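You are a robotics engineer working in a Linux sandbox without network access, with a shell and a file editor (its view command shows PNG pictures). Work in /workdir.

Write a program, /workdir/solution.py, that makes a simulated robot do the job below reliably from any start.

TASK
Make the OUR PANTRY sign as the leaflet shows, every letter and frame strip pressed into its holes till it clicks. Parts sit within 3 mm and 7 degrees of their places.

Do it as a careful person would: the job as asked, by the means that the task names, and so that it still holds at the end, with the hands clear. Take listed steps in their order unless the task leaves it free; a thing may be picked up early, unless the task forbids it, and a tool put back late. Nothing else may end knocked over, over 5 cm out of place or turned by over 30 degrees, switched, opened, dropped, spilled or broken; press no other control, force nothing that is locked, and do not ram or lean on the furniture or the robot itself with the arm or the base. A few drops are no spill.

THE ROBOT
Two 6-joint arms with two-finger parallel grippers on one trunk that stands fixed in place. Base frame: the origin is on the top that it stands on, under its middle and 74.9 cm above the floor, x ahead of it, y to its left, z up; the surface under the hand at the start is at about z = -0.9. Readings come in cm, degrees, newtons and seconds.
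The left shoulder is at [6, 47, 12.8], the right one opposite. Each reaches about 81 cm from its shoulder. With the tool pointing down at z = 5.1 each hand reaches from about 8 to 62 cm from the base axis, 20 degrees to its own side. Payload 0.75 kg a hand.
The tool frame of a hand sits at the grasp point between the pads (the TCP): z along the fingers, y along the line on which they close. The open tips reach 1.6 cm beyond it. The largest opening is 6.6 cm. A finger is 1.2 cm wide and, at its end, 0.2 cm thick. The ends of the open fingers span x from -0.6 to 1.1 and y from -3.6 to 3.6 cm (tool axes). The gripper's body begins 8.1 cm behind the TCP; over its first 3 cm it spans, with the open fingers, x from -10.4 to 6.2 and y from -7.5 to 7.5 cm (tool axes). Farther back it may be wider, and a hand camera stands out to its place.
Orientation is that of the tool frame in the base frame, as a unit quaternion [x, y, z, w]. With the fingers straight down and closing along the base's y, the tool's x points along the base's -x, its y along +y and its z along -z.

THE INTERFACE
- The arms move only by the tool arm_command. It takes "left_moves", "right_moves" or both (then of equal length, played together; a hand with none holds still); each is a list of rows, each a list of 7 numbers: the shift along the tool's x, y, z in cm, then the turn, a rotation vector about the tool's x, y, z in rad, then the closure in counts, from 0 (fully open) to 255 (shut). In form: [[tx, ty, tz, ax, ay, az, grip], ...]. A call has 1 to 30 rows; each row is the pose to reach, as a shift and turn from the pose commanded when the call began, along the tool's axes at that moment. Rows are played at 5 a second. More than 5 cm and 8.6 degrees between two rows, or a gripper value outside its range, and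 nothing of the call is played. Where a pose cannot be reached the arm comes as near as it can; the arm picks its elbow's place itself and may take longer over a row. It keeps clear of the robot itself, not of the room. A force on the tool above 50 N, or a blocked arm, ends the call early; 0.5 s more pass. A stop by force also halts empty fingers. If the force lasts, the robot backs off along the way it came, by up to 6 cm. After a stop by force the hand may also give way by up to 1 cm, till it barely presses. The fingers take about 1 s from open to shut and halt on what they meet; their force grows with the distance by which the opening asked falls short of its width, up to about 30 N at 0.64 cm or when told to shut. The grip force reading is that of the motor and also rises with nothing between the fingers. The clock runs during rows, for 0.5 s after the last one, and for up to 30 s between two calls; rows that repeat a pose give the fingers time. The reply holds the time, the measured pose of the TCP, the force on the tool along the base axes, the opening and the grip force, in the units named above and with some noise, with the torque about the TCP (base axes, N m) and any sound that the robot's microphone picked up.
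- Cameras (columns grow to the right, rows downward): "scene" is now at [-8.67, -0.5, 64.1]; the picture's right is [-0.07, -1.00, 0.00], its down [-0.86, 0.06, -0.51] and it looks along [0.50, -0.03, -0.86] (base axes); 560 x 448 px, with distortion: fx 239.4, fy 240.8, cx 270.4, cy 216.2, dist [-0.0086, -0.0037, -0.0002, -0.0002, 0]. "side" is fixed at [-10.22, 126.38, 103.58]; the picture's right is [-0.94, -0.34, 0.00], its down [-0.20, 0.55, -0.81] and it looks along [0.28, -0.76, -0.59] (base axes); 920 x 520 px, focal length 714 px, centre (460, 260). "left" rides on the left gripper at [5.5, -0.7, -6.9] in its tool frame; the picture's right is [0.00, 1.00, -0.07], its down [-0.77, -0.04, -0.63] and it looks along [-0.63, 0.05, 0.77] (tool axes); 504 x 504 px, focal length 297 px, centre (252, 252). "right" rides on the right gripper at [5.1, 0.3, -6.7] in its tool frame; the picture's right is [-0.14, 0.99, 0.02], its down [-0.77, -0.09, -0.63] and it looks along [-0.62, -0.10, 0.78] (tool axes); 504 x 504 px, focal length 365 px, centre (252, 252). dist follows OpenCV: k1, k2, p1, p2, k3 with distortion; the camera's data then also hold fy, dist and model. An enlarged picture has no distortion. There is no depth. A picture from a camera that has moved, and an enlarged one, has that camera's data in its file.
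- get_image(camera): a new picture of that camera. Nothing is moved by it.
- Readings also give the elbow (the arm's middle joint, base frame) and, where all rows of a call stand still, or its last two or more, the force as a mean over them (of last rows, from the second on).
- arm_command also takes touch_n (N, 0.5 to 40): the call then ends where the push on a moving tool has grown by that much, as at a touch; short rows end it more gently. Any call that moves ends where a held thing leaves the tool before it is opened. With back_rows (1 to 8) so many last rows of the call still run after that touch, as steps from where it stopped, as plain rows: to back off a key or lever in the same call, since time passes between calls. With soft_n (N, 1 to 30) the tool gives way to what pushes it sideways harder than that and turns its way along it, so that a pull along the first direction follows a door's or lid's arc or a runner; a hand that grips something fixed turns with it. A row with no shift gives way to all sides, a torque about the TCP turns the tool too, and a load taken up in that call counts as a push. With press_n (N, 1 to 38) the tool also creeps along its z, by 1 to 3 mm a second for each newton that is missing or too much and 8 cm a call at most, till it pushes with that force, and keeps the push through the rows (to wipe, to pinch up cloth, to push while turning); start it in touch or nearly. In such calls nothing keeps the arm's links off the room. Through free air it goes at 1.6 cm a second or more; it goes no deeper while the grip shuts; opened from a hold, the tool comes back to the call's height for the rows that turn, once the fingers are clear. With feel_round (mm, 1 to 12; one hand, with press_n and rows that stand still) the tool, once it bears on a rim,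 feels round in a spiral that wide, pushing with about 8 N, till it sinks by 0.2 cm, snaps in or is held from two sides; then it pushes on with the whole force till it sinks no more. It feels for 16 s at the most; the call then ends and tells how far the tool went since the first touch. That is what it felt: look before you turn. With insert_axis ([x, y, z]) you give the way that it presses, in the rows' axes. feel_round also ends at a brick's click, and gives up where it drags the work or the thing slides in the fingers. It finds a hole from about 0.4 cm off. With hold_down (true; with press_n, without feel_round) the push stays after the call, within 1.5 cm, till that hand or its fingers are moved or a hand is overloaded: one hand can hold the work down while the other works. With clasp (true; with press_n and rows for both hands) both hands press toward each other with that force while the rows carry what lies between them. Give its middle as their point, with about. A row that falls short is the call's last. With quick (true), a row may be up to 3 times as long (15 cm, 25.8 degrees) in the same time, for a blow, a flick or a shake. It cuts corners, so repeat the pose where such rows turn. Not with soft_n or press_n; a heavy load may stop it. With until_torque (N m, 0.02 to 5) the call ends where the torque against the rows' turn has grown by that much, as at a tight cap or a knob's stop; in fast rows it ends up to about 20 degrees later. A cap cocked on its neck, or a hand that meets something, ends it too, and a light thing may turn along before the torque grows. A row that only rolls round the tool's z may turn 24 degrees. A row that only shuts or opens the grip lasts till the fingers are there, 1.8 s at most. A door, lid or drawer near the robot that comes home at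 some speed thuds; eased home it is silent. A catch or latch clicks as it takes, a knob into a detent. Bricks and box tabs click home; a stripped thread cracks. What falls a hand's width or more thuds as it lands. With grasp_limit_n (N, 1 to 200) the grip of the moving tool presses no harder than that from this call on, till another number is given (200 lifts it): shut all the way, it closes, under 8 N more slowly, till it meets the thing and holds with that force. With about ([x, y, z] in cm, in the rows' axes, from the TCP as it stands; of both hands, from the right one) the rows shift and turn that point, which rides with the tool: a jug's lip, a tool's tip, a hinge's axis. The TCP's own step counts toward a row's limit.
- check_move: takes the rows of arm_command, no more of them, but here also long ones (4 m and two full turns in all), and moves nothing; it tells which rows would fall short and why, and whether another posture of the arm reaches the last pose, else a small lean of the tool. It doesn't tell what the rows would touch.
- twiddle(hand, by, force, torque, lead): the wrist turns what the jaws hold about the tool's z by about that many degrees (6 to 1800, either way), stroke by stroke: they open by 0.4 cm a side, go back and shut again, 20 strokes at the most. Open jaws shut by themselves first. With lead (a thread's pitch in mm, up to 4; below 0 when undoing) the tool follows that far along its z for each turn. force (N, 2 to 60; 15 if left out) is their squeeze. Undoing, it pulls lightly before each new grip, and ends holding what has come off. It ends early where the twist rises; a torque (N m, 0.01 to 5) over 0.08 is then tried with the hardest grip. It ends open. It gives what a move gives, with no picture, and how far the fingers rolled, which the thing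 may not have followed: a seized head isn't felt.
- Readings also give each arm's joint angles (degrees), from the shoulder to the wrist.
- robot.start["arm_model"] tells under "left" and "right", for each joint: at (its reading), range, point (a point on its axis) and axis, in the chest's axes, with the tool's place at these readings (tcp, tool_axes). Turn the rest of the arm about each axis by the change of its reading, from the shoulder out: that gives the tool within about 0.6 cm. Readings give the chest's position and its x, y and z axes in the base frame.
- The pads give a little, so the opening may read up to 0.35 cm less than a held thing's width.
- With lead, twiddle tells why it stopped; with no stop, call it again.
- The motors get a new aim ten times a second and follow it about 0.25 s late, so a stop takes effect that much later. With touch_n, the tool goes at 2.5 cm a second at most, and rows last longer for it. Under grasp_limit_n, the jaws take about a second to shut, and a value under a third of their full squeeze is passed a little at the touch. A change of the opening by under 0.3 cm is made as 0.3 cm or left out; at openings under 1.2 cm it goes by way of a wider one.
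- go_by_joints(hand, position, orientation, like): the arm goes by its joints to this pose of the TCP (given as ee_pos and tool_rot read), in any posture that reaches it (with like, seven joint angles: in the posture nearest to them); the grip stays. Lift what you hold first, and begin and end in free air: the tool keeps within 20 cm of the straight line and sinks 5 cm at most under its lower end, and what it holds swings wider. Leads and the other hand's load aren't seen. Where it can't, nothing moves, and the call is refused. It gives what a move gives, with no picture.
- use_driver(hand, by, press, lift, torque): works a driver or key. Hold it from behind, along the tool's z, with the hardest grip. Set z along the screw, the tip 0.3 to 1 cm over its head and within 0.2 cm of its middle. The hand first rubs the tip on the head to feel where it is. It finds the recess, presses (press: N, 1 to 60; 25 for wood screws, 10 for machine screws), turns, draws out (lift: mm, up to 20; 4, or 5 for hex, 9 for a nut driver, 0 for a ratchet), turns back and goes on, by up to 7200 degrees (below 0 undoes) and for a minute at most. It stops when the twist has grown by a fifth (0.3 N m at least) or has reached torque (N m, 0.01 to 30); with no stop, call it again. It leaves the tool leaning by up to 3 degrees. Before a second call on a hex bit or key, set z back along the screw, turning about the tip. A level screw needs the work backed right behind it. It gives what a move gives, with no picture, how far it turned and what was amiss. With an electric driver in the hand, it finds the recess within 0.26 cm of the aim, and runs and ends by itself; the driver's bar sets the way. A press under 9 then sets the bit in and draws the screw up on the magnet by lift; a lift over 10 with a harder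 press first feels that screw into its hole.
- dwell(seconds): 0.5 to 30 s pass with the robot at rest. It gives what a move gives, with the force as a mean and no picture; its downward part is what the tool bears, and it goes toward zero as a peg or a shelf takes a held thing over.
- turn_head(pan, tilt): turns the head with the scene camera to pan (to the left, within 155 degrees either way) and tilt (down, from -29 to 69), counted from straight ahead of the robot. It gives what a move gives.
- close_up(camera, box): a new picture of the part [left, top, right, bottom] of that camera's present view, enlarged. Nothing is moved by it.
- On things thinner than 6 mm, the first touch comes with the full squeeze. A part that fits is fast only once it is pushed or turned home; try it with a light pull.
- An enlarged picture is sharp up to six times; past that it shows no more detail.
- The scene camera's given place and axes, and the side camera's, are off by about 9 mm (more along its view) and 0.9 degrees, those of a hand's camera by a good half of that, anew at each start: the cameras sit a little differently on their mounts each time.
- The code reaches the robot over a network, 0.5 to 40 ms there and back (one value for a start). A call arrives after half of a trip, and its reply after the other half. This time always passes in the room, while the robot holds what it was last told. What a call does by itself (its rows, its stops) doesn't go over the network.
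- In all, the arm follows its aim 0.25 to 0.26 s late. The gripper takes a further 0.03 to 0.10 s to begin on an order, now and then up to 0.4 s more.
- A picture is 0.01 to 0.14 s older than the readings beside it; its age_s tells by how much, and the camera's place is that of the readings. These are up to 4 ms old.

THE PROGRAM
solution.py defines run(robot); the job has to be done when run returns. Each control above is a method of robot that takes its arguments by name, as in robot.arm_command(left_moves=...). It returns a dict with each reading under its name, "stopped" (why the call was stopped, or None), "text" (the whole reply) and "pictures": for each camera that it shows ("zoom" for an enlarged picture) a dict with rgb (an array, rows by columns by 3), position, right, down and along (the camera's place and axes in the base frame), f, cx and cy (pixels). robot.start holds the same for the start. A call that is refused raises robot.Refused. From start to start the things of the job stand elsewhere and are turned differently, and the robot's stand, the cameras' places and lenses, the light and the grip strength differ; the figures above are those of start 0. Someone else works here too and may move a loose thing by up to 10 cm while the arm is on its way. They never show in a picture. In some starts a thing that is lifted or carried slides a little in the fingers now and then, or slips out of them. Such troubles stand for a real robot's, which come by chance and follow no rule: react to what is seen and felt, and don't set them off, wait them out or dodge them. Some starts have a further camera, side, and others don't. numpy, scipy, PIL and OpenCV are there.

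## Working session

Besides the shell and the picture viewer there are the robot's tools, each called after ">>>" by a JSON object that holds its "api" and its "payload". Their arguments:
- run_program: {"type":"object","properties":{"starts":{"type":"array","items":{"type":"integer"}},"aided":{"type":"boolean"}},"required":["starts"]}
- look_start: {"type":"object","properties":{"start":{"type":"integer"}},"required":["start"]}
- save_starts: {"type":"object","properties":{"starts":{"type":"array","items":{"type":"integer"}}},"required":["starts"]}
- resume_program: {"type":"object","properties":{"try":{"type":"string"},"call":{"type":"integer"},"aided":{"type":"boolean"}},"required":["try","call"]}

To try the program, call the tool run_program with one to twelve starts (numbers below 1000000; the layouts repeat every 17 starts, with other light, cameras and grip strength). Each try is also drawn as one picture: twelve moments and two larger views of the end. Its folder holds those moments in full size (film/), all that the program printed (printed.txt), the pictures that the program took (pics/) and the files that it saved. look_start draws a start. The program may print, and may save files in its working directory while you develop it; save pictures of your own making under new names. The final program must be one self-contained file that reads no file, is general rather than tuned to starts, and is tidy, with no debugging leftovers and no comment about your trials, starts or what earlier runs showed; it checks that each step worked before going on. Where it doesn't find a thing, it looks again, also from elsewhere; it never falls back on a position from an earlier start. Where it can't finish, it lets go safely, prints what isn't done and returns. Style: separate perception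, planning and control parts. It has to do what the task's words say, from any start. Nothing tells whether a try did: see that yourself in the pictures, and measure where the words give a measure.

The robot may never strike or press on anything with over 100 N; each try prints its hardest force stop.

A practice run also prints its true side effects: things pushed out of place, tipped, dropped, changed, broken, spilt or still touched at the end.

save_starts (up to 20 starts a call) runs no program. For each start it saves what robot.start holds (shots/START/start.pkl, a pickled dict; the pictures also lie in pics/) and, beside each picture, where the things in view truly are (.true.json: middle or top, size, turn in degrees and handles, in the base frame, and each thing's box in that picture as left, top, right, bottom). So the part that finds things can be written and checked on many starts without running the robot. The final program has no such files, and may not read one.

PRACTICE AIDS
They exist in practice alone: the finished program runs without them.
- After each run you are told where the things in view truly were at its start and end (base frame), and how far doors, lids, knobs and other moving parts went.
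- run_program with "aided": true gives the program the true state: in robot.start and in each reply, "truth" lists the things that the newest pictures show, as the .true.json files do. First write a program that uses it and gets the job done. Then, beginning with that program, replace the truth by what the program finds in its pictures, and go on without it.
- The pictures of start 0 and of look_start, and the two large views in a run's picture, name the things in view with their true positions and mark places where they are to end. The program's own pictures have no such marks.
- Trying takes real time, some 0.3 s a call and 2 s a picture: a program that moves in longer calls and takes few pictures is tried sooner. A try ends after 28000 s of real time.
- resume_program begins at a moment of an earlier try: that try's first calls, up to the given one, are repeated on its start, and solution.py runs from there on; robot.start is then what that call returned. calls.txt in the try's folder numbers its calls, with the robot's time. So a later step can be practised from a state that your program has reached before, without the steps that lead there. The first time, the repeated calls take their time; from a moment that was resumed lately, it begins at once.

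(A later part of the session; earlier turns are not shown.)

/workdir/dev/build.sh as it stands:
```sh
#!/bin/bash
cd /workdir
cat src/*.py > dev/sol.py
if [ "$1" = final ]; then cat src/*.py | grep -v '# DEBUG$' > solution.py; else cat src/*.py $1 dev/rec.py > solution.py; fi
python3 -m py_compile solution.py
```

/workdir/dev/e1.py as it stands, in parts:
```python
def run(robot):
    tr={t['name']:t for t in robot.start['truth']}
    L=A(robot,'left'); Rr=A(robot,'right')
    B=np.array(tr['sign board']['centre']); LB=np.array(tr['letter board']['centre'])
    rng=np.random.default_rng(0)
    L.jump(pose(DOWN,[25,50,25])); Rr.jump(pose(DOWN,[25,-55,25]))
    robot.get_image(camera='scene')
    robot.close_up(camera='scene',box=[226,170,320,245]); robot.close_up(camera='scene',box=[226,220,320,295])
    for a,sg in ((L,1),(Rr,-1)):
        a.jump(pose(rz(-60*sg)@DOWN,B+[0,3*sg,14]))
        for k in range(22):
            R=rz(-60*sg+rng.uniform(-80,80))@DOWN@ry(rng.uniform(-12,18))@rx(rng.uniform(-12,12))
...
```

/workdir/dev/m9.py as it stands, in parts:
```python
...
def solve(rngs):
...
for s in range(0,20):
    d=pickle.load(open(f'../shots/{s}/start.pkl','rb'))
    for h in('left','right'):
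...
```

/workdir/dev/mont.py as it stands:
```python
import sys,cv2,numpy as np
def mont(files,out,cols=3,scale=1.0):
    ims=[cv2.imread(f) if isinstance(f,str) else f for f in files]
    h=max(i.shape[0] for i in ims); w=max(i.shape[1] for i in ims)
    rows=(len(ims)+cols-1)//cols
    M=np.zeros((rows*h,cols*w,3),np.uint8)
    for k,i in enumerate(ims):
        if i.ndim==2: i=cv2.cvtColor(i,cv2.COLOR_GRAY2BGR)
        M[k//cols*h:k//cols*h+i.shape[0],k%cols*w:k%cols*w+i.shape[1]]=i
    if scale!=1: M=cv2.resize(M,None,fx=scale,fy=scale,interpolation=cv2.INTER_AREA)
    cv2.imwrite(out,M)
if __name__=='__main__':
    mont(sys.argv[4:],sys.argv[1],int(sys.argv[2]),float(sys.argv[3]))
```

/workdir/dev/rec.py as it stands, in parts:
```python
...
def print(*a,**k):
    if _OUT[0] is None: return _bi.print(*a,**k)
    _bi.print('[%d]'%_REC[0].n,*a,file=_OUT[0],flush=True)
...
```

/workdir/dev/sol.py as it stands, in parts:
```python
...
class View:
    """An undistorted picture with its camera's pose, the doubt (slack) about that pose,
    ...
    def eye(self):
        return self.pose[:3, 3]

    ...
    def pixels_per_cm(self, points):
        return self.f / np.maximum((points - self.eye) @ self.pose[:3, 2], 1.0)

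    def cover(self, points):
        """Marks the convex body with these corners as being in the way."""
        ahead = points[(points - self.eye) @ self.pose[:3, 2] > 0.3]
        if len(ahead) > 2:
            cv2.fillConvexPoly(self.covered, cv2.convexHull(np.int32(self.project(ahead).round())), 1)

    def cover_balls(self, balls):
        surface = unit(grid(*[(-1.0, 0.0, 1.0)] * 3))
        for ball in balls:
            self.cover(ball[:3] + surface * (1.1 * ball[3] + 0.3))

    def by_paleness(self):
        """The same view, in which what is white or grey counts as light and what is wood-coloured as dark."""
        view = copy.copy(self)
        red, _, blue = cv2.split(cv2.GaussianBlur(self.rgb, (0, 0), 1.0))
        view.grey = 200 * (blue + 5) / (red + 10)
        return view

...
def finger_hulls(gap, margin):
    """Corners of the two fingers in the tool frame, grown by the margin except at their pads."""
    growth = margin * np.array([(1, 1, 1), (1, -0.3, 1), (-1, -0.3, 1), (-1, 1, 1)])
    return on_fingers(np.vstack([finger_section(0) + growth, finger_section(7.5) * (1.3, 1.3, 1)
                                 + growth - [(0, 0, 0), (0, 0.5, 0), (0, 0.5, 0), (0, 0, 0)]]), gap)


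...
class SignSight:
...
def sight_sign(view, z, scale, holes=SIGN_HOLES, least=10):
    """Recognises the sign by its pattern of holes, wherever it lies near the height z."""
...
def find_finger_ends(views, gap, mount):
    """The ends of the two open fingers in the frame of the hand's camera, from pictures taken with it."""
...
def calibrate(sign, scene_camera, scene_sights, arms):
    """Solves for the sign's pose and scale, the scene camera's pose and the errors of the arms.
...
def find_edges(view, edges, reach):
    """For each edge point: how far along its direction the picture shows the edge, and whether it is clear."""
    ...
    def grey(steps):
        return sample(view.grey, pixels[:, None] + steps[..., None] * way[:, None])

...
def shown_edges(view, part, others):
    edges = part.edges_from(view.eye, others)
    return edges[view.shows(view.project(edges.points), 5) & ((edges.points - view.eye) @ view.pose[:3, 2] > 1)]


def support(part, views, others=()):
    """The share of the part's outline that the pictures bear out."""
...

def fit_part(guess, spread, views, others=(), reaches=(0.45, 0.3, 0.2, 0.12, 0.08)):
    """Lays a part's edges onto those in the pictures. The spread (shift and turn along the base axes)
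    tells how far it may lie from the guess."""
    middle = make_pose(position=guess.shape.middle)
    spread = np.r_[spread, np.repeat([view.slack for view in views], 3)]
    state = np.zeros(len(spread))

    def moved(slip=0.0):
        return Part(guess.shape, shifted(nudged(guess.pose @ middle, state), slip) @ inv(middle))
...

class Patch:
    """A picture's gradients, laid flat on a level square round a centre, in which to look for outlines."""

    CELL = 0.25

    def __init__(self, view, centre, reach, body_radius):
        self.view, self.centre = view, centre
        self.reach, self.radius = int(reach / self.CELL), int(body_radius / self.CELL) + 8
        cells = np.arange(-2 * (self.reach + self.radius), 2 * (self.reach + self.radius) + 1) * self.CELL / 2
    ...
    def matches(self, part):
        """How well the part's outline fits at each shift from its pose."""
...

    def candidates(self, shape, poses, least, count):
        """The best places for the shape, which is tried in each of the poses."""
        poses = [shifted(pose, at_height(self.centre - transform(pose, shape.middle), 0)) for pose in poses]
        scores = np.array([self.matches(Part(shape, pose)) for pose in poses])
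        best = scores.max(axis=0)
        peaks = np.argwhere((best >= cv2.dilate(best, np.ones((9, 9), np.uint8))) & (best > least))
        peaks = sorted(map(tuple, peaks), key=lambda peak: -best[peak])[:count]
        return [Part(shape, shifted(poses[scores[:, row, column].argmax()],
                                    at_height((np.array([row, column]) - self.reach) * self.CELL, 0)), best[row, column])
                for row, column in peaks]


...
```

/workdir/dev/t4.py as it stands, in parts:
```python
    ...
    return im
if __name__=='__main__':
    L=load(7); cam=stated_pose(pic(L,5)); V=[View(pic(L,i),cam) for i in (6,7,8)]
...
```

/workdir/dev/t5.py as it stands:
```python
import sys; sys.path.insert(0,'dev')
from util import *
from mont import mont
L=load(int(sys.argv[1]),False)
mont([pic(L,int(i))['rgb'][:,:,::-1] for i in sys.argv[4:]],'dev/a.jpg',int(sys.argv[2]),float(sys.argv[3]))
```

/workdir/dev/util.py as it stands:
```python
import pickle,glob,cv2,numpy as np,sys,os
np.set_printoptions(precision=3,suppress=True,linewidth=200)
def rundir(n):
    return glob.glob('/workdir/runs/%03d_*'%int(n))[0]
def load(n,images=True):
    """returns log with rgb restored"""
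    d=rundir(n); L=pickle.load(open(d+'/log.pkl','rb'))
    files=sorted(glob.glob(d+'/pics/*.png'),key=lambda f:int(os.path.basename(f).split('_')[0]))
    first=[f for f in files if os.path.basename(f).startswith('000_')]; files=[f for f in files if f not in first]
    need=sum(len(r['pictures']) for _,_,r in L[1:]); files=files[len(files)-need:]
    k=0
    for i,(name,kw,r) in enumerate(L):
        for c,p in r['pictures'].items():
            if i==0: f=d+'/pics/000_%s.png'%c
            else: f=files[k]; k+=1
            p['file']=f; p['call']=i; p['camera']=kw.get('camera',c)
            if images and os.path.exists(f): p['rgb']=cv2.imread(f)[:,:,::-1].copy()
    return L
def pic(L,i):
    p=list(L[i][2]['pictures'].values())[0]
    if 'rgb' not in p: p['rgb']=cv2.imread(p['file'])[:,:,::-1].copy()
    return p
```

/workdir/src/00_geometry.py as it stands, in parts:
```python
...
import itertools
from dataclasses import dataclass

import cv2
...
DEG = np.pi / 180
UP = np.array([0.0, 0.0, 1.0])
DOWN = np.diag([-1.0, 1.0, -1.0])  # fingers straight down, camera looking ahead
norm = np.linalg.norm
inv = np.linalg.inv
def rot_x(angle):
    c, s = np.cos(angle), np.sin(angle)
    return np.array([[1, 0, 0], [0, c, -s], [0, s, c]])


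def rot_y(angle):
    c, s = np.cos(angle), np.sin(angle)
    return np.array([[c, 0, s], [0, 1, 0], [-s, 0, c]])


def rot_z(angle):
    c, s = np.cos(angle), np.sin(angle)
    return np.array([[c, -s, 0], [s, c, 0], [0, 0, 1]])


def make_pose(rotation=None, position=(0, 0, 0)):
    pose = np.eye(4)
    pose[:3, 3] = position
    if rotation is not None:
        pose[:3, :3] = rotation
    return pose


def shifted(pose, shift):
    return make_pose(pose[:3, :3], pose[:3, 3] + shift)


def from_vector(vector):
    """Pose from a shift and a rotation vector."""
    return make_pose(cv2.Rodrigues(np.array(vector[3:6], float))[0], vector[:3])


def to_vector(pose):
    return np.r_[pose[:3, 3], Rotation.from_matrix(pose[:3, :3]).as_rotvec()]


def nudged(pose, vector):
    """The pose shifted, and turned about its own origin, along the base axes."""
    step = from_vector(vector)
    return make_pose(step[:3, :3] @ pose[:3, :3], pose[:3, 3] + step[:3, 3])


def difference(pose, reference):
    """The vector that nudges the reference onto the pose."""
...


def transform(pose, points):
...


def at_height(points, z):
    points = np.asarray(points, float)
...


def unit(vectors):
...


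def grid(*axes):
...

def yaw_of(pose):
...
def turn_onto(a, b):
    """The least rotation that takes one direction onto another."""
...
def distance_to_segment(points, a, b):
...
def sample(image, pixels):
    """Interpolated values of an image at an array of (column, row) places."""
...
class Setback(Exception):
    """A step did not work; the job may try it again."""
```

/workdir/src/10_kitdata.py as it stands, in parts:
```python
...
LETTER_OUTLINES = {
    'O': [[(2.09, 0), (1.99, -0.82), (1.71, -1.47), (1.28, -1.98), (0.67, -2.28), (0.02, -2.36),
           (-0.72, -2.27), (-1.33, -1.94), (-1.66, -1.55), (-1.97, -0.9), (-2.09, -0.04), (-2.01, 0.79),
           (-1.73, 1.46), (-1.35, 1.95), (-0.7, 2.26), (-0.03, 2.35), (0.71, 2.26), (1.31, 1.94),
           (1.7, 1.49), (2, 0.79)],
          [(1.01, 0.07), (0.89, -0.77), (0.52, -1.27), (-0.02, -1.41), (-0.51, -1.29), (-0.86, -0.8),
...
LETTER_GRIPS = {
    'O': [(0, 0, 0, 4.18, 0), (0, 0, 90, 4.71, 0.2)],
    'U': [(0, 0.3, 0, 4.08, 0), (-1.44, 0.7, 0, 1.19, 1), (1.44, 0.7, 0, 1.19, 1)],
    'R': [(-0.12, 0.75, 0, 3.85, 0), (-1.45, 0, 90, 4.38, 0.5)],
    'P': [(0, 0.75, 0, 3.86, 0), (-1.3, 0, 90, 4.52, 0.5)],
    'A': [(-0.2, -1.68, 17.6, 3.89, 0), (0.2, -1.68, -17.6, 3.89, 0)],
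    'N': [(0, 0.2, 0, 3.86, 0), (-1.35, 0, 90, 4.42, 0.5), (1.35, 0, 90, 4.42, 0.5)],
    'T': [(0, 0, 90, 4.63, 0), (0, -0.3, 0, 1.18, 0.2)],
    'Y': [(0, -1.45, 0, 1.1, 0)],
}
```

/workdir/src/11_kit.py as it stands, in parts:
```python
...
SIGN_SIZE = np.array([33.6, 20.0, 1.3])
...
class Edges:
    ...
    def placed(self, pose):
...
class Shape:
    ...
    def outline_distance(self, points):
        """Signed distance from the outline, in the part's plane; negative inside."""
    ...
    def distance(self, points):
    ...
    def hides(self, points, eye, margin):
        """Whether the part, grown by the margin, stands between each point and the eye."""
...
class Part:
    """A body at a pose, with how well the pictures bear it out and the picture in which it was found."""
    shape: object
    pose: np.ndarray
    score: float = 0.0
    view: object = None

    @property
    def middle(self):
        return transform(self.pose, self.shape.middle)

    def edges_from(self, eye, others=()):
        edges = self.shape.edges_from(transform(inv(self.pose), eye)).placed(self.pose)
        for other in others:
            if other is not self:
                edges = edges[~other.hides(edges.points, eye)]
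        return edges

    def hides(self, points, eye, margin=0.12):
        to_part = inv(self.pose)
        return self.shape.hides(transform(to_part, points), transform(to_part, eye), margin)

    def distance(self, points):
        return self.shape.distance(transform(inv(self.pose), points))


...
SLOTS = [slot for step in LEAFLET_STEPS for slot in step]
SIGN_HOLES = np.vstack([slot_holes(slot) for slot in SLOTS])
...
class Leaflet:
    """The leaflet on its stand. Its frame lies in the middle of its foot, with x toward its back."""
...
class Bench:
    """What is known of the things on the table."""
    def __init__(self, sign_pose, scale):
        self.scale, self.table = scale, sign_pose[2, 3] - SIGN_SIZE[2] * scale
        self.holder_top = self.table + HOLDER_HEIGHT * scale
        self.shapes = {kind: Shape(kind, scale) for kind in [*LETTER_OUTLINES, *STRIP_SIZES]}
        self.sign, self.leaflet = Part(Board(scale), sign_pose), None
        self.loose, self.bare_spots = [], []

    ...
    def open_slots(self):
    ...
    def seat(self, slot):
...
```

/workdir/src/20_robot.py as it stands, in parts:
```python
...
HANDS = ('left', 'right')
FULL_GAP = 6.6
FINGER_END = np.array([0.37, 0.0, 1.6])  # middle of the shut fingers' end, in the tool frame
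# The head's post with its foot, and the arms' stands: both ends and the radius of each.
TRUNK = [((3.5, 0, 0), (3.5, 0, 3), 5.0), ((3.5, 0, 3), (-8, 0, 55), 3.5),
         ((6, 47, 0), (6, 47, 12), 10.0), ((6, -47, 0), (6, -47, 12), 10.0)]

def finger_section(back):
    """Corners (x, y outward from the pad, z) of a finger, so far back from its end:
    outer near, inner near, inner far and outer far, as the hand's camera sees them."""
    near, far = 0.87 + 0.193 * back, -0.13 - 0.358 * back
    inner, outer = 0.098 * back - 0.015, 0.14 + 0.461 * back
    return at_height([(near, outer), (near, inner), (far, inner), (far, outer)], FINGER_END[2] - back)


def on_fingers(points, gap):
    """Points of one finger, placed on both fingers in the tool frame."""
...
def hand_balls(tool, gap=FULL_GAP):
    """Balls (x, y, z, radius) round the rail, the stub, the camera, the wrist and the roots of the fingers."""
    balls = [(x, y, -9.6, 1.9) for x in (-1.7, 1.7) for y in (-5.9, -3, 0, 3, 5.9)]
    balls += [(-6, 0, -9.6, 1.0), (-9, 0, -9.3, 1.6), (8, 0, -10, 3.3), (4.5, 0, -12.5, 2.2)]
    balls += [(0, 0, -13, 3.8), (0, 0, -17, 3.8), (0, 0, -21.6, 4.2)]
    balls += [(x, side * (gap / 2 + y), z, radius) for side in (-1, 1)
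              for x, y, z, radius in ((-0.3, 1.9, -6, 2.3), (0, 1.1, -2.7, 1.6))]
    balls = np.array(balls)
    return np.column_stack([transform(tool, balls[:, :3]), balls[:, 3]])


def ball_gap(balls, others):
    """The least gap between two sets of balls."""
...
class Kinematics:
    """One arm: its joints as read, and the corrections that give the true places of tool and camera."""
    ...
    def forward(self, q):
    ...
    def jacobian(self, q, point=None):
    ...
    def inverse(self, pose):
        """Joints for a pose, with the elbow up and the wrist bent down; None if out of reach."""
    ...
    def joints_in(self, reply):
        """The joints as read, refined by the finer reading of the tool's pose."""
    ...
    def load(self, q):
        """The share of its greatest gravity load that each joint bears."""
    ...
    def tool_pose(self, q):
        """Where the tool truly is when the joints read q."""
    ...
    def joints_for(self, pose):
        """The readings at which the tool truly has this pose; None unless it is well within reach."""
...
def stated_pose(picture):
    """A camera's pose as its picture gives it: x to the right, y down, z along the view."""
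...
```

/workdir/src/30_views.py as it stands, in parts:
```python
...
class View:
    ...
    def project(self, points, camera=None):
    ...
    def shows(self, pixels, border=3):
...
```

View /workdir/dev/a.jpg

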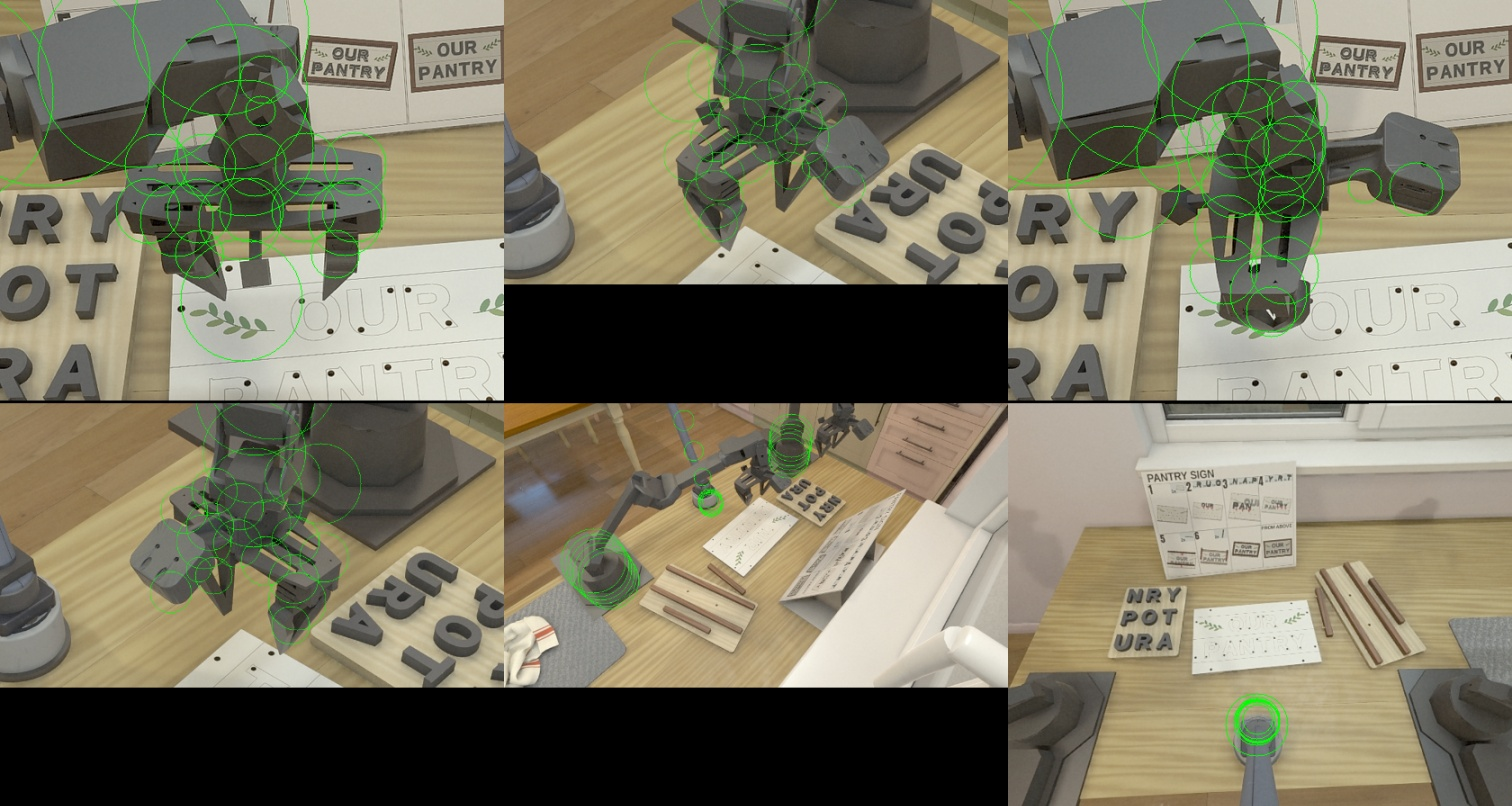

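```bash
cd /workdir && python3 - <<'E'
import pickle,sys,numpy as np
sys.path.insert(0,'dev'); from sol import *
M=np.array([to_vector(Kinematics(pickle.load(open(f'shots/{s}/start.pkl','rb')),h).stated_mount)[:3] for s in range(20) for h in HANDS]); print(M.min(0),M.max(0))
s=open('src/20_robot.py').read()
s=s.replace("[(-6, 0, -9.6, 1.0), (-9, 0, -9.3, 1.6), (8, 0, -10, 3.3), (4.5, 0, -12.5, 2.2)]","[(6.3, 0, -7.8, 2.2), (-7.9, 0, -10.6, 3.1), (-4.5, 0, -12, 2.0)]").replace("round the rail, the stub, the camera, the wrist","round the rail, the camera, the housing, the wrist")
s=s.replace("[((3.5, 0, 0), (3.5, 0, 3), 5.0), ((3.5, 0, 3), (-8, 0, 55), 3.5),","[((0, 0, 0), (0, 0, 7), 4.8), ((0, 0, 7), (-10, 0, 58), 3.0),")
open('src/20_robot.py','w').write(s)
E
cat > src/40_planning.py <<'E'
# ======================================================================================
# Planning
# ======================================================================================

HOVER = 3.6  # a part this far over its seat clears all others with its pegs
HANDOVER_COST, SET_DOWN_COST = 8.0, 6.0


@dataclass(eq=False)
class Hold:
    """A hand's grip on a part: the tool's pose in the part's frame and the width between the fingers."""
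    hand: str
    tool: np.ndarray
    width: float
    cost: float


def grips_of(shape):
    """Middle, closing direction, width and cost of each grip, and the direction from which the fingers come."""
    if shape.is_letter:
        return [(np.array([x, y, 0]) * shape.scale + shape.middle, rot_z(turn * DEG)[:, 0], width * shape.scale,
                 cost, side * UP) for x, y, turn, width, cost in LETTER_GRIPS[shape.kind] for side in (1, -1)]
    return [(shape.middle + (x, 0, 0), rot_x(k * np.pi / 2)[:, 1], (2 * shape.half_size[1], shape.height)[k % 2],
             x ** 2 * shape.half_size[0] / 120, rot_x(k * np.pi / 2)[:, 2])
            for x in (0, -2, 2, -4, 4) for k in range(4)]


def holds_of(shape):
    """Each grip with either hand, either way round, leaning about the closing direction."""
    holds = []
    for (middle, closing, width, cost, above), way, lean in itertools.product(
            grips_of(shape), (1, -1), np.arange(-45, 46, 15) * DEG):
        rotation = np.column_stack([np.cross(above, way * closing), way * closing, -above]) @ rot_y(lean)
        thickness = shape.height if abs(above[2]) > 0.5 else 2 * shape.half_size[1]
        depth = thickness / 2 - 0.38 - 0.4 * abs(np.sin(lean))
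        tool = make_pose(rotation, middle - above * depth) @ make_pose(position=-FINGER_END)
        holds += [Hold(hand, tool, width, cost + (lean / (30 * DEG)) ** 2) for hand in HANDS]
    return holds


def finger_points(gap):
    """Points on the lower part of both fingers, in the tool frame."""
    sections = np.array([finger_section(back) for back in (0, 0.5, 1.0, 1.6, 2.4)])
    halfway = (sections + np.roll(sections, 1, axis=1)) / 2
    return np.vstack(on_fingers(np.vstack([*sections, *halfway]), gap))


@dataclass
class Route:
    """How a part gets to its slot: the hold to begin with, where that takes the part, and the hold after it."""
    cost: float
    hold: Hold
    target: np.ndarray
    action: str  # 'insert', 'hand over' or 'set down'
    next_hold: Hold = None


class Planner:
    def __init__(self, bench, kinematics):
        self.bench, self.kinematics = bench, kinematics
        self.holds = {shape: holds_of(shape) for shape in bench.shapes.values()}
        for shape, holds in self.holds.items():
            holds[:] = [hold for hold in holds
                        if shape.distance(transform(hold.tool, finger_points(hold.width + 0.3))).min() > 0.04]

    # ----- room -----

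    def room(self, balls):
        """The least gap between the balls and the leaflet or the robot's trunk."""
        points = balls[:, :3]
        gaps = [distance_to_segment(points, np.array(a), np.array(b)) - radius for a, b, radius in TRUNK]
        return (np.min([*gaps, self.bench.leaflet.distance(points)], axis=0) - balls[:, 3]).min()

    def arm_room(self, hand, q, gap=FULL_GAP):
        balls = self.kinematics[hand].balls(q, gap)
        return min(self.room(balls), (balls[:, 2] - balls[:, 3]).min() - self.bench.table + 1.0)

    def finger_play(self, hold, part, others):
        """How far each finger may open beside the part without meeting its neighbours; 0 if it does not fit."""
        near = [other for other in others if other.distance((part.pose @ hold.tool)[:3, 3]) < 6]
        for play in (0.6, 0.45, 0.3, 0.2):
            points = transform(part.pose @ hold.tool, finger_points(hold.width + 2 * play))
            if min(other.distance(points).min() for other in [part, *near]) > 0.45 * play:
                return play
        return 0.0

    def hold_cost(self, hold, part, others=None):
        """How awkward the hold is on a part that lies among the others, or is in the air if there are none."""
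        tool, kinematics = part.pose @ hold.tool, self.kinematics[hold.hand]
        if tool[2, 2] > (-0.5 if others is None else -0.64):
            return np.inf
        q = kinematics.joints_for(tool)
        if q is None or abs(q[5]) > 168 * DEG:
            return np.inf
        outward = at_height(unit(tool[:2, 3] - kinematics.shoulder[:2]) * 0.5, HOVER + 1)
        if kinematics.joints_for(shifted(tool, outward)) is None:
            return np.inf
        room = self.arm_room(hold.hand, q, hold.width + 1)
        play = 0.6 if others is None else self.finger_play(hold, part, others)
        if room < -0.3 or play == 0:
            return np.inf
        return 4 * (0.6 - play) + max(2.5 - room, 0) ** 2 + max(55 - q[2] / DEG, 0) / 25 + 0.1 * abs(q[5])

    def hold_costs(self, shape, pose, others=None):
        return np.array([self.hold_cost(hold, Part(shape, pose), others) for hold in self.holds[shape]])

    # ----- routes -----

    def _handover_stations(self, shape):
        """Poses of a strip in the air, with the cost of each hold that comes from its arm's own side."""
        holds = self.holds[shape]
        sides = np.array([self.kinematics[hold.hand].side for hold in holds])
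        approaches = np.array([hold.tool[:3, 2] for hold in holds])
        for turn, roll in grid(np.arange(0, 360, 90), np.arange(0, 360, 45)) * DEG:
            pose = make_pose(rot_z(turn) @ rot_x(roll), (27, 0, self.bench.table + 9)) @ make_pose(position=-shape.middle)
            yield pose, np.where(approaches @ pose[1, :3] * sides < -0.2, self.hold_costs(shape, pose), np.inf)

    def _set_down_stations(self, shape, on_edge):
        """Steady poses on the bare spots of the table, with the cost of each hold."""
        for spot, (rest, margin), turn in itertools.product(self.bench.bare_spots, shape.rests, range(0, 360, 45)):
            if margin > 12 * DEG and rest[2, 2] > (-0.5 if on_edge else 0.92):
                pose = make_pose(rot_z(turn * DEG), spot) @ rest
                yield pose, self.hold_costs(shape, pose, []) + 10 * (1 - rest[2, 2])

    def _handover_costs(self, shape):
        """For each two holds, the cost of having both on the part at once."""
        holds = self.holds[shape]
        balls = np.array([hand_balls(hold.tool, hold.width + 2) for hold in holds])
        gaps = np.array([ball_gap(each, balls) for each in balls])
        places = np.array([transform(hold.tool, FINGER_END)[0] for hold in holds])
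        hands = np.array([hold.hand for hold in holds])
        fits = (gaps > 2.0) & (abs(places[:, None] - places) > 3.5) & (hands[:, None] != hands)
        return np.where(fits, HANDOVER_COST + np.maximum(4 - gaps, 0), np.inf)

    def route(self, part, slot, hold=None):
        """The cheapest way of a part into its slot, with up to two changes of hold; None if there is none.
        A hold is given if the part is in a hand already."""
        shape, holds = part.shape, self.holds[part.shape]
        others = [other for other in self.bench.loose + self.bench.seated if other is not part]
        own = np.array([each.cost for each in holds])
        start = self.hold_costs(shape, part.pose, others) if hold is None else np.where(
            [each is hold for each in holds], 0.0, np.inf)
        goals = self.bench.goals(slot)
        finish = np.array([self.hold_costs(shape, goal, others) for goal in goals]) + own
        turning = np.array([norm(difference(goal, part.pose)[3:]) for goal in goals]) * shape.half_size[0] / 20
        direct = start + finish + turning[:, None]
        goal, first = np.unravel_index(direct.argmin(), direct.shape)
        routes = [Route(direct.min(), holds[first], goals[goal], 'insert')]
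        if direct.min() > SET_DOWN_COST + 1:
            routes += self._indirect_routes(part, start + own, finish.min(axis=0), own)
        return min((route for route in routes if np.isfinite(route.cost)), key=lambda route: route.cost, default=None)

    def _indirect_routes(self, part, start, remaining, own):
        shape, holds = part.shape, self.holds[part.shape]
        if shape.is_letter:
            action, change = 'set down', np.full((len(holds), len(holds)), SET_DOWN_COST)
            stations = list(self._set_down_stations(shape, on_edge=part.pose[2, 2] < 0.5))
        else:
            action, change = 'hand over', self._handover_costs(shape)
            stations = list(self._handover_stations(shape))
        for _ in range(2):
            after_change = remaining
            for pose, costs in stations:
                onward = change + costs + after_change
                total = costs + onward.min(axis=1)
                first = (start + total).argmin()
                yield Route(start[first] + total[first], holds[first], pose, action, holds[onward[first].argmin()])
                remaining = np.minimum(remaining, total + own)

    def resting_place(self, shape, hold):
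        """Where a hand can lay down what it holds; None if nowhere."""
        index = self.holds[shape].index(hold)
        places = [(costs[index], pose) for pose, costs in self._set_down_stations(shape, on_edge=True)]
        places += [(self.hold_cost(hold, Part(shape, pose), []) + 50, pose) for pose in (
            make_pose(rot_z(turn * DEG), spot + UP * shape.peg_length)
            for spot in self.bench.bare_spots for turn in range(0, 360, 90))]
        return min((place for place in places if np.isfinite(place[0])), key=lambda place: place[0],
                   default=(0, None))[1]

    # ----- paths -----

    def path(self, hand, start, end, load=None):
        """Joint readings from one posture to another, clear of the leaflet and the trunk.
        The load is a part with its pose in the tool frame."""
        kinematics = self.kinematics[hand]
        carried = on_fingers(FINGER_END, FULL_GAP) if load is None else transform(load.pose, np.vstack(
            [load.shape.corners * (share, 1, 1) for share in (1, 0.66, 0.33, 0)]))

        def room(q):
            points = transform(kinematics.tool_pose(q), carried)
            return min(self.arm_room(hand, q), self.room(np.column_stack([points, np.zeros(len(points))])))

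        shares = np.linspace(0, 1, 21)
        wanted = np.minimum(np.minimum(room(start) + 6 * shares, room(end) + 6 * shares[::-1]) - 0.2, 2.0)
        bulges = sorted(grid((0, -4, 4, -9, 9), (0, 8 * kinematics.side), (0, 5, 12)), key=norm)
        options = []
        for bulge, timing in itertools.product(bulges, (0, 1, -1)):
            way = self._way(kinematics, start, end, shares, carried, bulge, timing)
            if way is not None:
                options.append((min(room(q) - least for q, least in zip(way, wanted)), way))
                if options[-1][0] >= 0:
                    return way
        spare, way = max(options, key=lambda option: option[0], default=(-np.inf, None))
        if spare < -1.2:
            raise Setback(f'no free path for the {hand} hand')
        return way

    @staticmethod
    def _way(kinematics, start, end, shares, carried, bulge, timing):
        """The tool turns as if the joints moved evenly, while what it carries keeps to a level, bulged line."""
        def anchor(tool):
            points = transform(tool, carried)
            return at_height(points.mean(axis=0), points[:, 2].min())

        first, last = anchor(kinematics.tool_pose(start)), anchor(kinematics.tool_pose(end))
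        way = [start]
        for share in shares[1:-1]:
            even = start + (share + timing * share * (1 - share)) * (end - start)
            tool = kinematics.tool_pose(even)
            shift = first + share * (last - first) + np.sin(np.pi * share) * bulge - anchor(tool)
            reached = (kinematics.joints_for(shifted(tool, shift * (part, part, 1))) for part in (1, 0.7, 0.35, 0))
            way.append(next((q for q in reached if q is not None), None))
            if way[-1] is None or abs(way[-1] - way[-2]).max() > 45 * DEG:
                return None
        return np.array(way + [end])

    # ----- looking and pressing -----

    def viewpoint(self, hand, point, direction, distance):
        """Joints with which the hand's camera sees a point from a direction, clear of its fingers; or None."""
        kinematics, options = self.kinematics[hand], []
        for turn, lean in grid(np.arange(0, 360, 30), (0, 12, 24)) * DEG:
            sight = rot_y(-lean)[:, 2]
            upright = rot_z(turn) @ DOWN
            rotation = turn_onto(upright @ sight, -direction) @ upright
            tool = make_pose(rotation, point + distance * direction - rotation @ kinematics.mount[:3, 3])
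            q = kinematics.joints_for(tool)
            if q is not None and abs(q[5]) < 160 * DEG and self.arm_room(hand, q) > 2.5:
                options.append((3 * rotation[2, 2] + 0.2 * abs(q[5]) - 2 * lean, q))
        return min(options, key=lambda option: option[0], default=(0, None))[1]

    def calibration_postures(self, hand, view, count):
        """Widely differing postures in which the hand's camera (the view, in the tool frame) sees most holes."""
        kinematics, sign = self.kinematics[hand], self.bench.sign.pose
        holes, random, postures = transform(sign, SIGN_HOLES * self.bench.scale), np.random.default_rng(1), []
        for _ in range(2500):
            place = np.array([random.uniform(18, 42), 0, self.bench.table + random.uniform(9, 19)])
            place[1] = random.uniform(*sorted((sign[1, 3] - 10 * kinematics.side, 28 * kinematics.side)))
            aim = sign[:3, 3] + random.normal(0, 5, 3) - place
            tool = make_pose(rot_z(np.arctan2(aim[1], aim[0])) @ DOWN @ rot_y(random.uniform(-22, 22) * DEG)
                             @ rot_x(random.uniform(-18, 18) * DEG), place)
            q = kinematics.joints_for(tool)
            if q is None or q[2] < 38 * DEG or q[4] > 115 * DEG or abs(q[5]) > 160 * DEG:
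                continue
            seen = transform(inv(tool), holes)
            seen = view.shows(view.project(seen), 25) & (norm(seen - view.eye, axis=1) < 38)
            if seen.sum() >= 16 and self.arm_room(hand, q) > 5:
                postures.append(q)
        if len(postures) < count:
            raise Setback(f'the {hand} camera cannot get a view of the sign')
        scaled = np.array(postures) / np.std(postures, axis=0)
        chosen = [norm(scaled - scaled.mean(axis=0), axis=1).argmin()]
        while len(chosen) < count:
            chosen.append(np.min([norm(scaled - scaled[k], axis=1) for k in chosen], axis=0).argmax())
        return sorted((postures[k] for k in chosen), key=lambda q: q[5])


def press_site(shape, rotation, point):
    """The pose (in the part's frame) and the opening at which both finger ends bear on the part's face,
    as evenly as may be round a point."""
    ends = finger_section(0)[1:3] * (1, 0, 1) @ rotation.T
    end = ends.mean(axis=0) if abs(rotation[2, 0]) < 0.1 else ends[ends[:, 2].argmin()]
    steps = np.arange(-2, 2.01, 0.1)
    options = grid(steps, steps, np.r_[0, np.arange(1.3, 4, 0.2)])
    middles, half_gaps = at_height(point[:2] + options[:, :2], shape.height), options[:, 2:] / 2 * rotation[:, 1]
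    inside = np.min([-shape.outline_distance(middles + side * half_gaps) for side in (-1, 1)], axis=0)
    best = (norm(options[:, :2], axis=1) + 0.05 * options[:, 2] + 8 * np.maximum(0.45 - inside, 0)).argmin()
    return make_pose(rotation, middles[best] - end), options[best, 2]


E
dev/build.sh; cat > dev/t8.py <<'E'
import sys,json,time; sys.path.insert(0,'dev')
from t4 import *
LF={0:(66,-1,-93),4:(58,0,-90),10:(61,2,-90),12:(62,2,-90),15:(62,2,-90)}
def bench_of(s):
    st=pickle.load(open(f'shots/{s}/start.pkl','rb')); T={}
    for f in glob.glob(f'shots/{s}/pics/*.true.json'):
        d=json.load(open(f)); d=d if isinstance(d,list) else d['things']
        for t in d:
            if 'centre' in t: T[t['name'],tuple(t['centre'])]=t
    T=list(T.values()); sg=[t for t in T if t['name']=='sign board'][0]; sc=sg['size'][0]/33.6
    b=Bench(make_pose(rot_z(sg['yaw']*DEG),at_height(sg['centre'],sg['foot_top_z'][1])),sc)
    lf=[(*t['centre'][:2],t['yaw']) for t in T if 'leaflet' in t['name']] or [LF[s]]; x,y,yaw=lf[0]
    b.leaflet=Part(Leaflet(),make_pose(rot_z((yaw+90)*DEG),(x,y,b.table))@make_pose(position=(-9.65,0,0)))
    for t in T:
        if 'shaped' in t['name']: sh=b.shapes[t['name'][0].upper()]; R=rot_z(t['yaw']*DEG)
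        elif 'strip' in t['name']: sh=b.shapes[t['name'].replace('frame ','')]; R=rot_z((t['yaw']+90*('short' in t['name']))*DEG)@rot_x(90*DEG*(t['tilt']>80))
        else: continue
        b.loose.append(Part(sh,make_pose(R,t['centre'])@make_pose(position=-UP*(sh.height-sh.peg_length)/2)))
    return b,Planner(b,{h:Kinematics(st,h) for h in HANDS})
def lean(h): return round(np.arccos(abs(h.tool[1:3,2]).max().clip(0,1) if 0 else abs(h.tool[2,2]).clip(0,1))/DEG)
if __name__=='__main__':
  for s in map(int,sys.argv[1:]):
    t=time.time(); b,P=bench_of(s); out=[]
    for slot in SLOTS:
        R=[(P.route(p,slot),p) for p in b.loose if p.shape.kind==slot[0]]; R=[x for x in R if x[0]]
        if not R: out.append(slot[0][0]+':NONE')
        else:
            r,p=min(R,key=lambda x:x[0].cost); b.loose.remove(p); k=P.kinematics[r.hold.hand]
            q0,q1=[k.joints_for(shifted(x@r.hold.tool,UP*HOVER)) for x in (p.pose,r.target)]
            try: P.path(r.hold.hand,q0,q1,Part(p.shape,inv(r.hold.tool))); e=''
            except Setback: e='!PATH'
            room=P.arm_room(r.hold.hand,k.joints_for(r.target@r.hold.tool),r.hold.width+1)
            out.append(f"{slot[0][0]}:{r.hold.hand[0]}{lean(r.hold)}{'' if r.action=='insert' else r.action[0].upper()}/{r.cost:.0f}{e}"+(f'(room {room:.1f})' if room<1.5 else ''))
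        b.seat(slot)
    print(s,' '.join(out),round(time.time()-t))
E
python3 dev/t8.py $(seq 0 16)
```

```text
[ 4.43277847 -0.72539075 -7.06309691] [ 5.592728    0.84457253 -6.34528562]
0 U:l15/2 R:l15/1 O:l30/2 A:l15/1 N:l0/1 P:l30/2 R:l0/0 T:l0/1 Y:l0/0 l:r0/0 l:r30/2 s:r15/2 s:r0/1 4
1 U:l0/0 R:l0/1 O:l0/1 A:l15/1 N:l15/1 P:l0/0 R:l15/1 T:l15/1 Y:NONE l:r30/1 l:r0/0 s:r0/1 s:r15/3(room 1.5) 4
2 U:l45/4 R:l30/2 O:l15/1 A:l0/0 N:l15/1 P:l15/0 R:l30/2 T:l15/1 Y:NONE l:r0/2 l:r0/1 s:r15/1 s:r0/0 4
3 U:l15/1 R:l0/1 O:l15/1 A:l0/0 N:l0/1 P:l15/1 R:l0/0 T:l0/0 Y:l0/0 l:r0/0 l:r45/3 s:r15/2 s:r0/1 4
4 U:l15/1 R:l15/1 O:l0/0 A:l0/0 N:l0/1 P:l0/0 R:l30/2 T:l15/0 Y:NONE l:r0/1 l:r0/1 s:r45H/14 s:r0/0 17
5 U:l0/1 R:l0/1 O:l0/1 A:l30/2 N:l0/1 P:l30/3 R:l0/1 T:l0/1 Y:l0/1 l:r0/2 l:r15/2 s:r0/0 s:r45H/14 10
6 U:l15/2 R:l30/2 O:l15/1 A:l0/0 N:l0/1 P:l15/0 R:l15/2 T:l15/0 Y:NONE l:r15/2 l:r0/1 s:r45/5 s:r0/0 4
7 U:l45/4 R:r45/3 O:NONE A:l30/1 N:l30/3 P:NONE R:l15/1 T:l30/2 Y:l15/1 l:r0/0 l:r0/0 s:r0/1 s:r0/1 4
8 U:l0/0 R:l0/1 O:l0/0 A:l0/0 N:l0/1 P:l15/0 R:l15/0 T:l0/0 Y:NONE l:r15/1 l:r0/1 s:r90H/10 s:r0/0 16
9 U:l15/1 R:l0/1 O:l15/1 A:l0/0 N:l0/1 P:l15/1 R:l0/0 T:l0/0 Y:l0/0 l:r0/0 l:r15/1 s:r0/1 s:r90H/10 16
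10 U:l30/3 R:NONE O:NONE A:l30/1 N:l30/2 P:NONE R:l15/1 T:l15/1 Y:l15/1 l:r0/0 l:r0/0 s:r0/1 s:r90H/10 16
11 U:l0/1 R:l15/1 O:l0/0 A:l15/1 N:l15/1 P:l15/1 R:l30/2 T:l30/1 Y:NONE l:r0/1 l:r0/1 s:r0/0 s:r90H/22 16
12 U:l30/2 R:l45/4 O:NONE A:l30/1 N:l15/2 P:NONE R:l15/1 T:l15/1 Y:l0/0 l:r0/0 l:r0/0 s:r15/5(room 0.9) s:r0/1 4
13 U:l0/1 R:l0/1 O:l0/0 A:l0/0 N:l0/1 P:l15/0 R:l0/0 T:l0/0 Y:l15/0 l:r15/2 l:r0/1 s:r90H/10 s:r0/0 15
14 U:l15/2 R:l0/1 O:l0/0 A:l15/1 N:l15/0 P:l15/2 R:l0/1 T:l0/1 Y:l0/1 l:r15/2 l:r0/1 s:r0/0 s:r45H/13 10
15 U:l0/0 R:l0/1 O:l0/1 A:l0/0 N:l0/1 P:l0/0 R:l0/0 T:l0/0 Y:l15/1 l:r45H/14 l:r0/0 s:r15/1 s:r90H/15 24
16 U:l15/1 R:l30/2 O:l15/1 A:l30/1 N:l30/1 P:l15/1 R:NONE T:NONE Y:NONE l:r15/0 l:r0/0 s:r0/1 s:r15/6(room 0.6) 4
```

```bash
cd /workdir && python3 - <<'E'
s=open('src/10_kitdata.py').read()
s=s.replace("(0.2, -1.68, -17.6, 3.89, 0)],","(0.2, -1.68, -17.6, 3.89, 0), (-0.77, 0, 90, 4.61, 0.4)],").replace("'Y': [(0, -1.45, 0, 1.1, 0)],","'Y': [(0, -1.45, 0, 1.1, 0), (-0.72, 0, 90, 4.51, 0.6)],")
open('src/10_kitdata.py','w').write(s)

s=open('src/11_kit.py').read()
s=s.replace("    view: object = None\n","    view: object = None\n    inspected: bool = False\n")
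s=s.replace('''    """A body at a pose, with how well the pictures bear it out and the picture in which it was found."""''','''    """A body at a pose, with how well the pictures bear it out, the picture in which it was found,
    and whether it has been seen from more sides since."""''')
s=s.replace("self.loose, self.bare_spots = [], []","self.loose, self.holder_marks = [], []")
open('src/11_kit.py','w').write(s)

s=open('src/31_parts.py').read()
a=s.index('def fit_part'); b=s.index('class Patch'); c=s.index('    def candidates')
s=s[:a]+'''def fit_part(guess, spread, views, others=(), frame=None, reach=0.45):
    """Lays a part's edges onto those in the pictures. The spread tells how far it may lie from the guess:
    in cm along and in degrees about the axes of the frame, or else the base axes at its middle."""
    frame = make_pose(position=guess.middle) if frame is None else frame
    spread = np.r_[spread[:3], np.radians(spread[3:]), np.repeat([view.slack for view in views], 3)]
    state = np.zeros(len(spread))

    def moved(slip=0.0):
        return replace(guess, pose=shifted(frame @ from_vector(state) @ inv(frame) @ guess.pose, slip))

    for reach in np.geomspace(reach, 0.08, 5 + 2 * (reach > 0.6)):
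        rows, misses, noises = [], [], []
        for index, view in enumerate(views):
            slip = slice(6 + 3 * index, 9 + 3 * index)
            edges = shown_edges(view, moved(state[slip]), others)
            offsets, clear = find_edges(view, edges, reach)
            edges = edges[clear]
            local = edges.placed(inv(frame))
            block = np.zeros((len(edges.points), len(state)))
            block[:, :3], block[:, 3:6] = local.lighter, np.cross(local.points - state[:3], local.lighter)
            block[:, slip] = edges.lighter
            rows.append(block * spread)
            misses.append(offsets[clear] + block @ state)
            noises.append(np.hypot(0.4 / view.pixels_per_cm(edges.points), 0.03))
        rows, misses, noises = np.vstack(rows), np.concatenate(misses), np.concatenate(noises)
        for tolerance in reach * np.array([1, 0.5, 0.3, 0.2]):
            left_over = (misses - rows @ (state / spread)) / np.maximum(tolerance, noises)
            weighted = rows.T / ((1 + left_over ** 2) * noises ** 2)
            state = spread * np.linalg.solve(weighted @ rows + np.eye(len(state)), weighted @ misses)
    part = moved()
    part.score = support(part, views, others)
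    return part


def best_fit(guesses, spread, views, others=(), enough=0.9, **options):
    """The best of the fits from several guesses; it ends early with one that is good enough."""
    fits = []
    for guess in guesses:
        fits.append(fit_part(guess, spread, views, others, **options))
        if fits[-1].score >= enough:
            break
    return max(fits, key=lambda fit: fit.score + 0.03 * (fit is fits[0]))


'''+s[b:c]+'''    def candidates(self, shape, poses, least):
        """Places for the shape, which is tried in each of the poses; the best come first."""
        poses = [shifted(pose, at_height(self.centre - transform(pose, shape.middle), 0)) for pose in poses]
        scores = np.array([self.matches(Part(shape, pose)) for pose in poses])
        best = scores.max(axis=0)
        peaks = np.argwhere((best >= cv2.dilate(best, np.ones((9, 9), np.uint8))) & (best > least))
        for row, column in sorted(peaks, key=lambda peak: -best[tuple(peak)]):
            shift = at_height((np.array([row, column]) - self.reach) * self.CELL, 0)
            yield Part(shape, shifted(poses[scores[:, row, column].argmax()], shift), best[row, column], self.view)


def find_body(view, shape, pose, reach, turn):
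    """Looks for a large level body within a reach and a turn (degrees) of a pose."""
    poses = [pose @ make_pose(rot_z(angle * DEG)) for angle in np.arange(-turn, turn, 1.5)]
    candidates = Patch(view, pose[:3, 3], reach, norm(shape.half_size)).candidates(shape, poses, 0.1)
    return best_fit([*itertools.islice(candidates, 6), Part(shape, pose)], (1, 1, 0.01, 0.01, 0.01, 3), [view])


def find_leaflet(view, sign, table):
    view = view.by_paleness()
    view.covered = view.covered.copy()
    view.cover(transform(sign.pose, grid((-1, 1), (-1, 1), (-1, 0)) * np.r_[sign.shape.half_size + 0.3, 1.5]))
    found = [find_body(view, Leaflet(), make_pose(position=(x, 0, table)), 18, 35) for x in (43, 57)]
    return max(found, key=lambda leaflet: leaflet.score)


def has_its_colour(part):
    """Whether the part is much darker than its ground, and grey if a letter or red-brown if a strip."""
    edges = shown_edges(part.view, part, ())
    edges = edges[edges.outline]
    inner, outer = (np.median(sample(part.view.rgb, part.view.project(edges.points + step * edges.lighter)), axis=0)
                    for step in (-0.35, 0.25))
    red, green, blue = (inner + 3) / (outer + 3)
    part.colour = np.round([red, green, blue], 2)  # DEBUG
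    return green < 0.78 and (red < 1.12 * green if part.shape.is_letter else red > 1.02 * green)


def overlap(part, other):
    """Whether the two parts claim the same piece of the picture."""
    reach = np.linspace(-0.9, 0.9, 9)
    inner = at_height(grid(reach, reach) * part.shape.half_size, part.shape.height / 2)
    inner = transform(part.pose, inner[part.shape.outline_distance(inner) < -0.1])
    return np.mean(other.hides(inner + 5 * unit(inner - part.view.eye), part.view.eye, 0.1)) > 0.5


def lying_poses(shape, bench, any_way):
    """How a part may lie, at every turn: pegged into its holder, or else in any way on the table."""
    lies = [shifted(rest, UP * bench.table) for rest, margin in shape.rests if margin > 6.5 * DEG]
    lies = lies if any_way and shape.is_letter else [make_pose(position=UP * bench.holder_top)]
    turns = np.arange(0, 2 * np.pi if shape.is_letter else np.pi, min(0.5 / norm(shape.half_size), 10 * DEG))
    return [make_pose(rot_z(turn)) @ lie for lie in lies for turn in turns]


def take_stock(bench, tiles, found=(), any_way=False):
    """Adds to the parts found those that the sign still lacks. A tile is a view, a centre and a reach."""
    found, seated = list(found), bench.seated
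    least = 0.55 if any_way else 0.72
    for kinds in (['long strip'], ['short strip'], LETTER_OUTLINES):
        lacking = Counter(slot[0] for slot in bench.open_slots) - Counter(part.shape.kind for part in found)
        candidates = []
        for shape in (bench.shapes[kind] for kind in kinds if lacking[kind]):
            poses, rough = lying_poses(shape, bench, any_way), []
            for view, centre, reach in tiles:
                patch = Patch(view, at_height(centre, bench.holder_top), reach, norm(shape.half_size))
                free = (part for part in patch.candidates(shape, poses, 0.25 if any_way else 0.33)
                        if not any(overlap(part, other) for other in found + seated))
                rough += itertools.islice(free, 5)
            rough = sorted(rough, key=lambda part: -part.score)[:10]
            candidates += [fit_part(part, (1, 1, 0.1, 3, 3, 8), [part.view], found + seated) for part in rough]
        for part in sorted(candidates, key=lambda part: -part.score):
            if part.score > least and has_its_colour(part) and not any(overlap(part, o) for o in found + seated):
                if lacking[part.shape.kind]:
                    lacking[part.shape.kind] -= 1
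                    found.append(part)
                else: print('   spare', part.shape.kind, part.middle, part.score, part.colour)  # DEBUG
    return found


def at_heights(part, heights):
    """The part moved along the line of sight on which it was found, with its middle at each height."""
    ray = part.middle - part.view.eye if part.view else UP
    return [replace(part, pose=shifted(part.pose, ray * (height - part.middle[2]) / ray[2])) for height in heights]


def rolled(part, angle):
    middle = make_pose(position=part.shape.middle)
    return replace(part, pose=part.pose @ middle @ make_pose(rot_x(angle)) @ inv(middle))


def peg_evidence(part, views):
    """How strongly the places of a strip's pegs stand out from what lies to either side of them."""
    along, evidence = part.pose[:3, 0], [0.0]
    for view, peg in itertools.product(views, part.shape.pegs):
        points = transform(part.pose, peg + grid((-0.2, 0, 0.2), (-0.15, 0.15), (-0.3, -0.45, -0.6)))
        points = points[~part.hides(points, view.eye) & view.shows(view.project(points), 12)]
        if len(points) > 8:
            before, on, after = (np.log(sample(view.rgb, view.project(points + along * step)) + 15)
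                                 for step in (-1, 0, 1))
            evidence.append(np.minimum(norm(on - before, axis=1), norm(on - after, axis=1)).mean())
    return np.mean(sorted(evidence)[-3:])


def pose_from_sides(part, views, bench):
    """How a part lies, from the picture in which it was found and pictures from other sides."""
    views = views + [part.view] * (part.view is not None)
    others = [other for other in bench.loose + bench.seated if other is not part]
    pegged = bench.holder_top + part.shape.height / 2
    guesses = at_heights(part, [part.middle[2], *(pegged + np.array([0, -0.7, -1.4, 0.7, 1.4, 2.1]))])
    seen = best_fit(guesses, (1, 1, 1, 12, 12, 12), views, others, reach=0.45 if part.shape.is_letter else 0.8)
    if not part.shape.is_letter:
        turned = [rolled(seen, k * np.pi / 2) for k in range(4)]
        print('   pegs', [(round(each.pose[2, 2], 2), round(peg_evidence(each, views), 2)) for each in turned])  # DEBUG
        seen = max(turned, key=lambda each: 0.13 if each.pose[2, 2] > 0.7 else peg_evidence(each, views))
        seen = fit_part(seen, (1, 1, 1, 12, 12, 12), views, others)
    print('   sides', part.shape.kind, round(seen.score, 2), seen.middle - UP * pegged, seen.pose[2, :3])  # DEBUG
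    axis = abs(seen.pose[2, :3]).argmax()
    if abs(seen.pose[2, axis]) > np.cos(4 * DEG) and (part.shape.is_letter or abs(seen.pose[2, 0]) < 1.2 * DEG):
        level = turn_onto(seen.pose[:3, axis] * seen.pose[2, axis], UP) @ seen.pose[:3, :3]
        middle = at_height(seen.middle, pegged) if axis == 2 and abs(seen.middle[2] - pegged) < 0.3 else seen.middle
        seen.pose = make_pose(level, middle - level @ part.shape.middle)
    return seen


def between_fingers(pose, hold):
    """A held part's pose in the tool frame, centred and squared by the pads."""
    ends = make_pose(position=FINGER_END)
    offset = to_vector(inv(ends) @ pose @ hold.tool @ ends) * (1, 0, 1, 1, 1, 0)
    return ends @ from_vector(offset) @ inv(ends) @ inv(hold.tool)


def pose_in_hand(load, hold, tool, views):
    """The held part, with its pose in the tool frame as the pictures show it; it may have slid."""
    ends = tool @ make_pose(position=FINGER_END)
    guess = inv(ends) @ tool @ between_fingers(load.pose, hold)
    slides = [np.zeros(6), *(side * step for step in np.diag([0.5, 0, 0.4, 0, 0.15, 0])[::2] for side in (1, -1))]
    seen = best_fit([Part(load.shape, ends @ from_vector(slide) @ guess) for slide in slides],
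                    (0.3, 0.03, 0.12, 2, 4, 2), views, enough=0.75, frame=ends)
    return replace(seen, pose=inv(tool) @ seen.pose)


class Eyes:
    """Takes the pictures, and marks in each where the arms are in the way."""

    def __init__(self, link, kinematics):
        self.link, self.kinematics = link, kinematics
        self.overview = None

    def turn_head(self, pan, tilt):
        self.link.call('turn_head', pan=pan, tilt=tilt)
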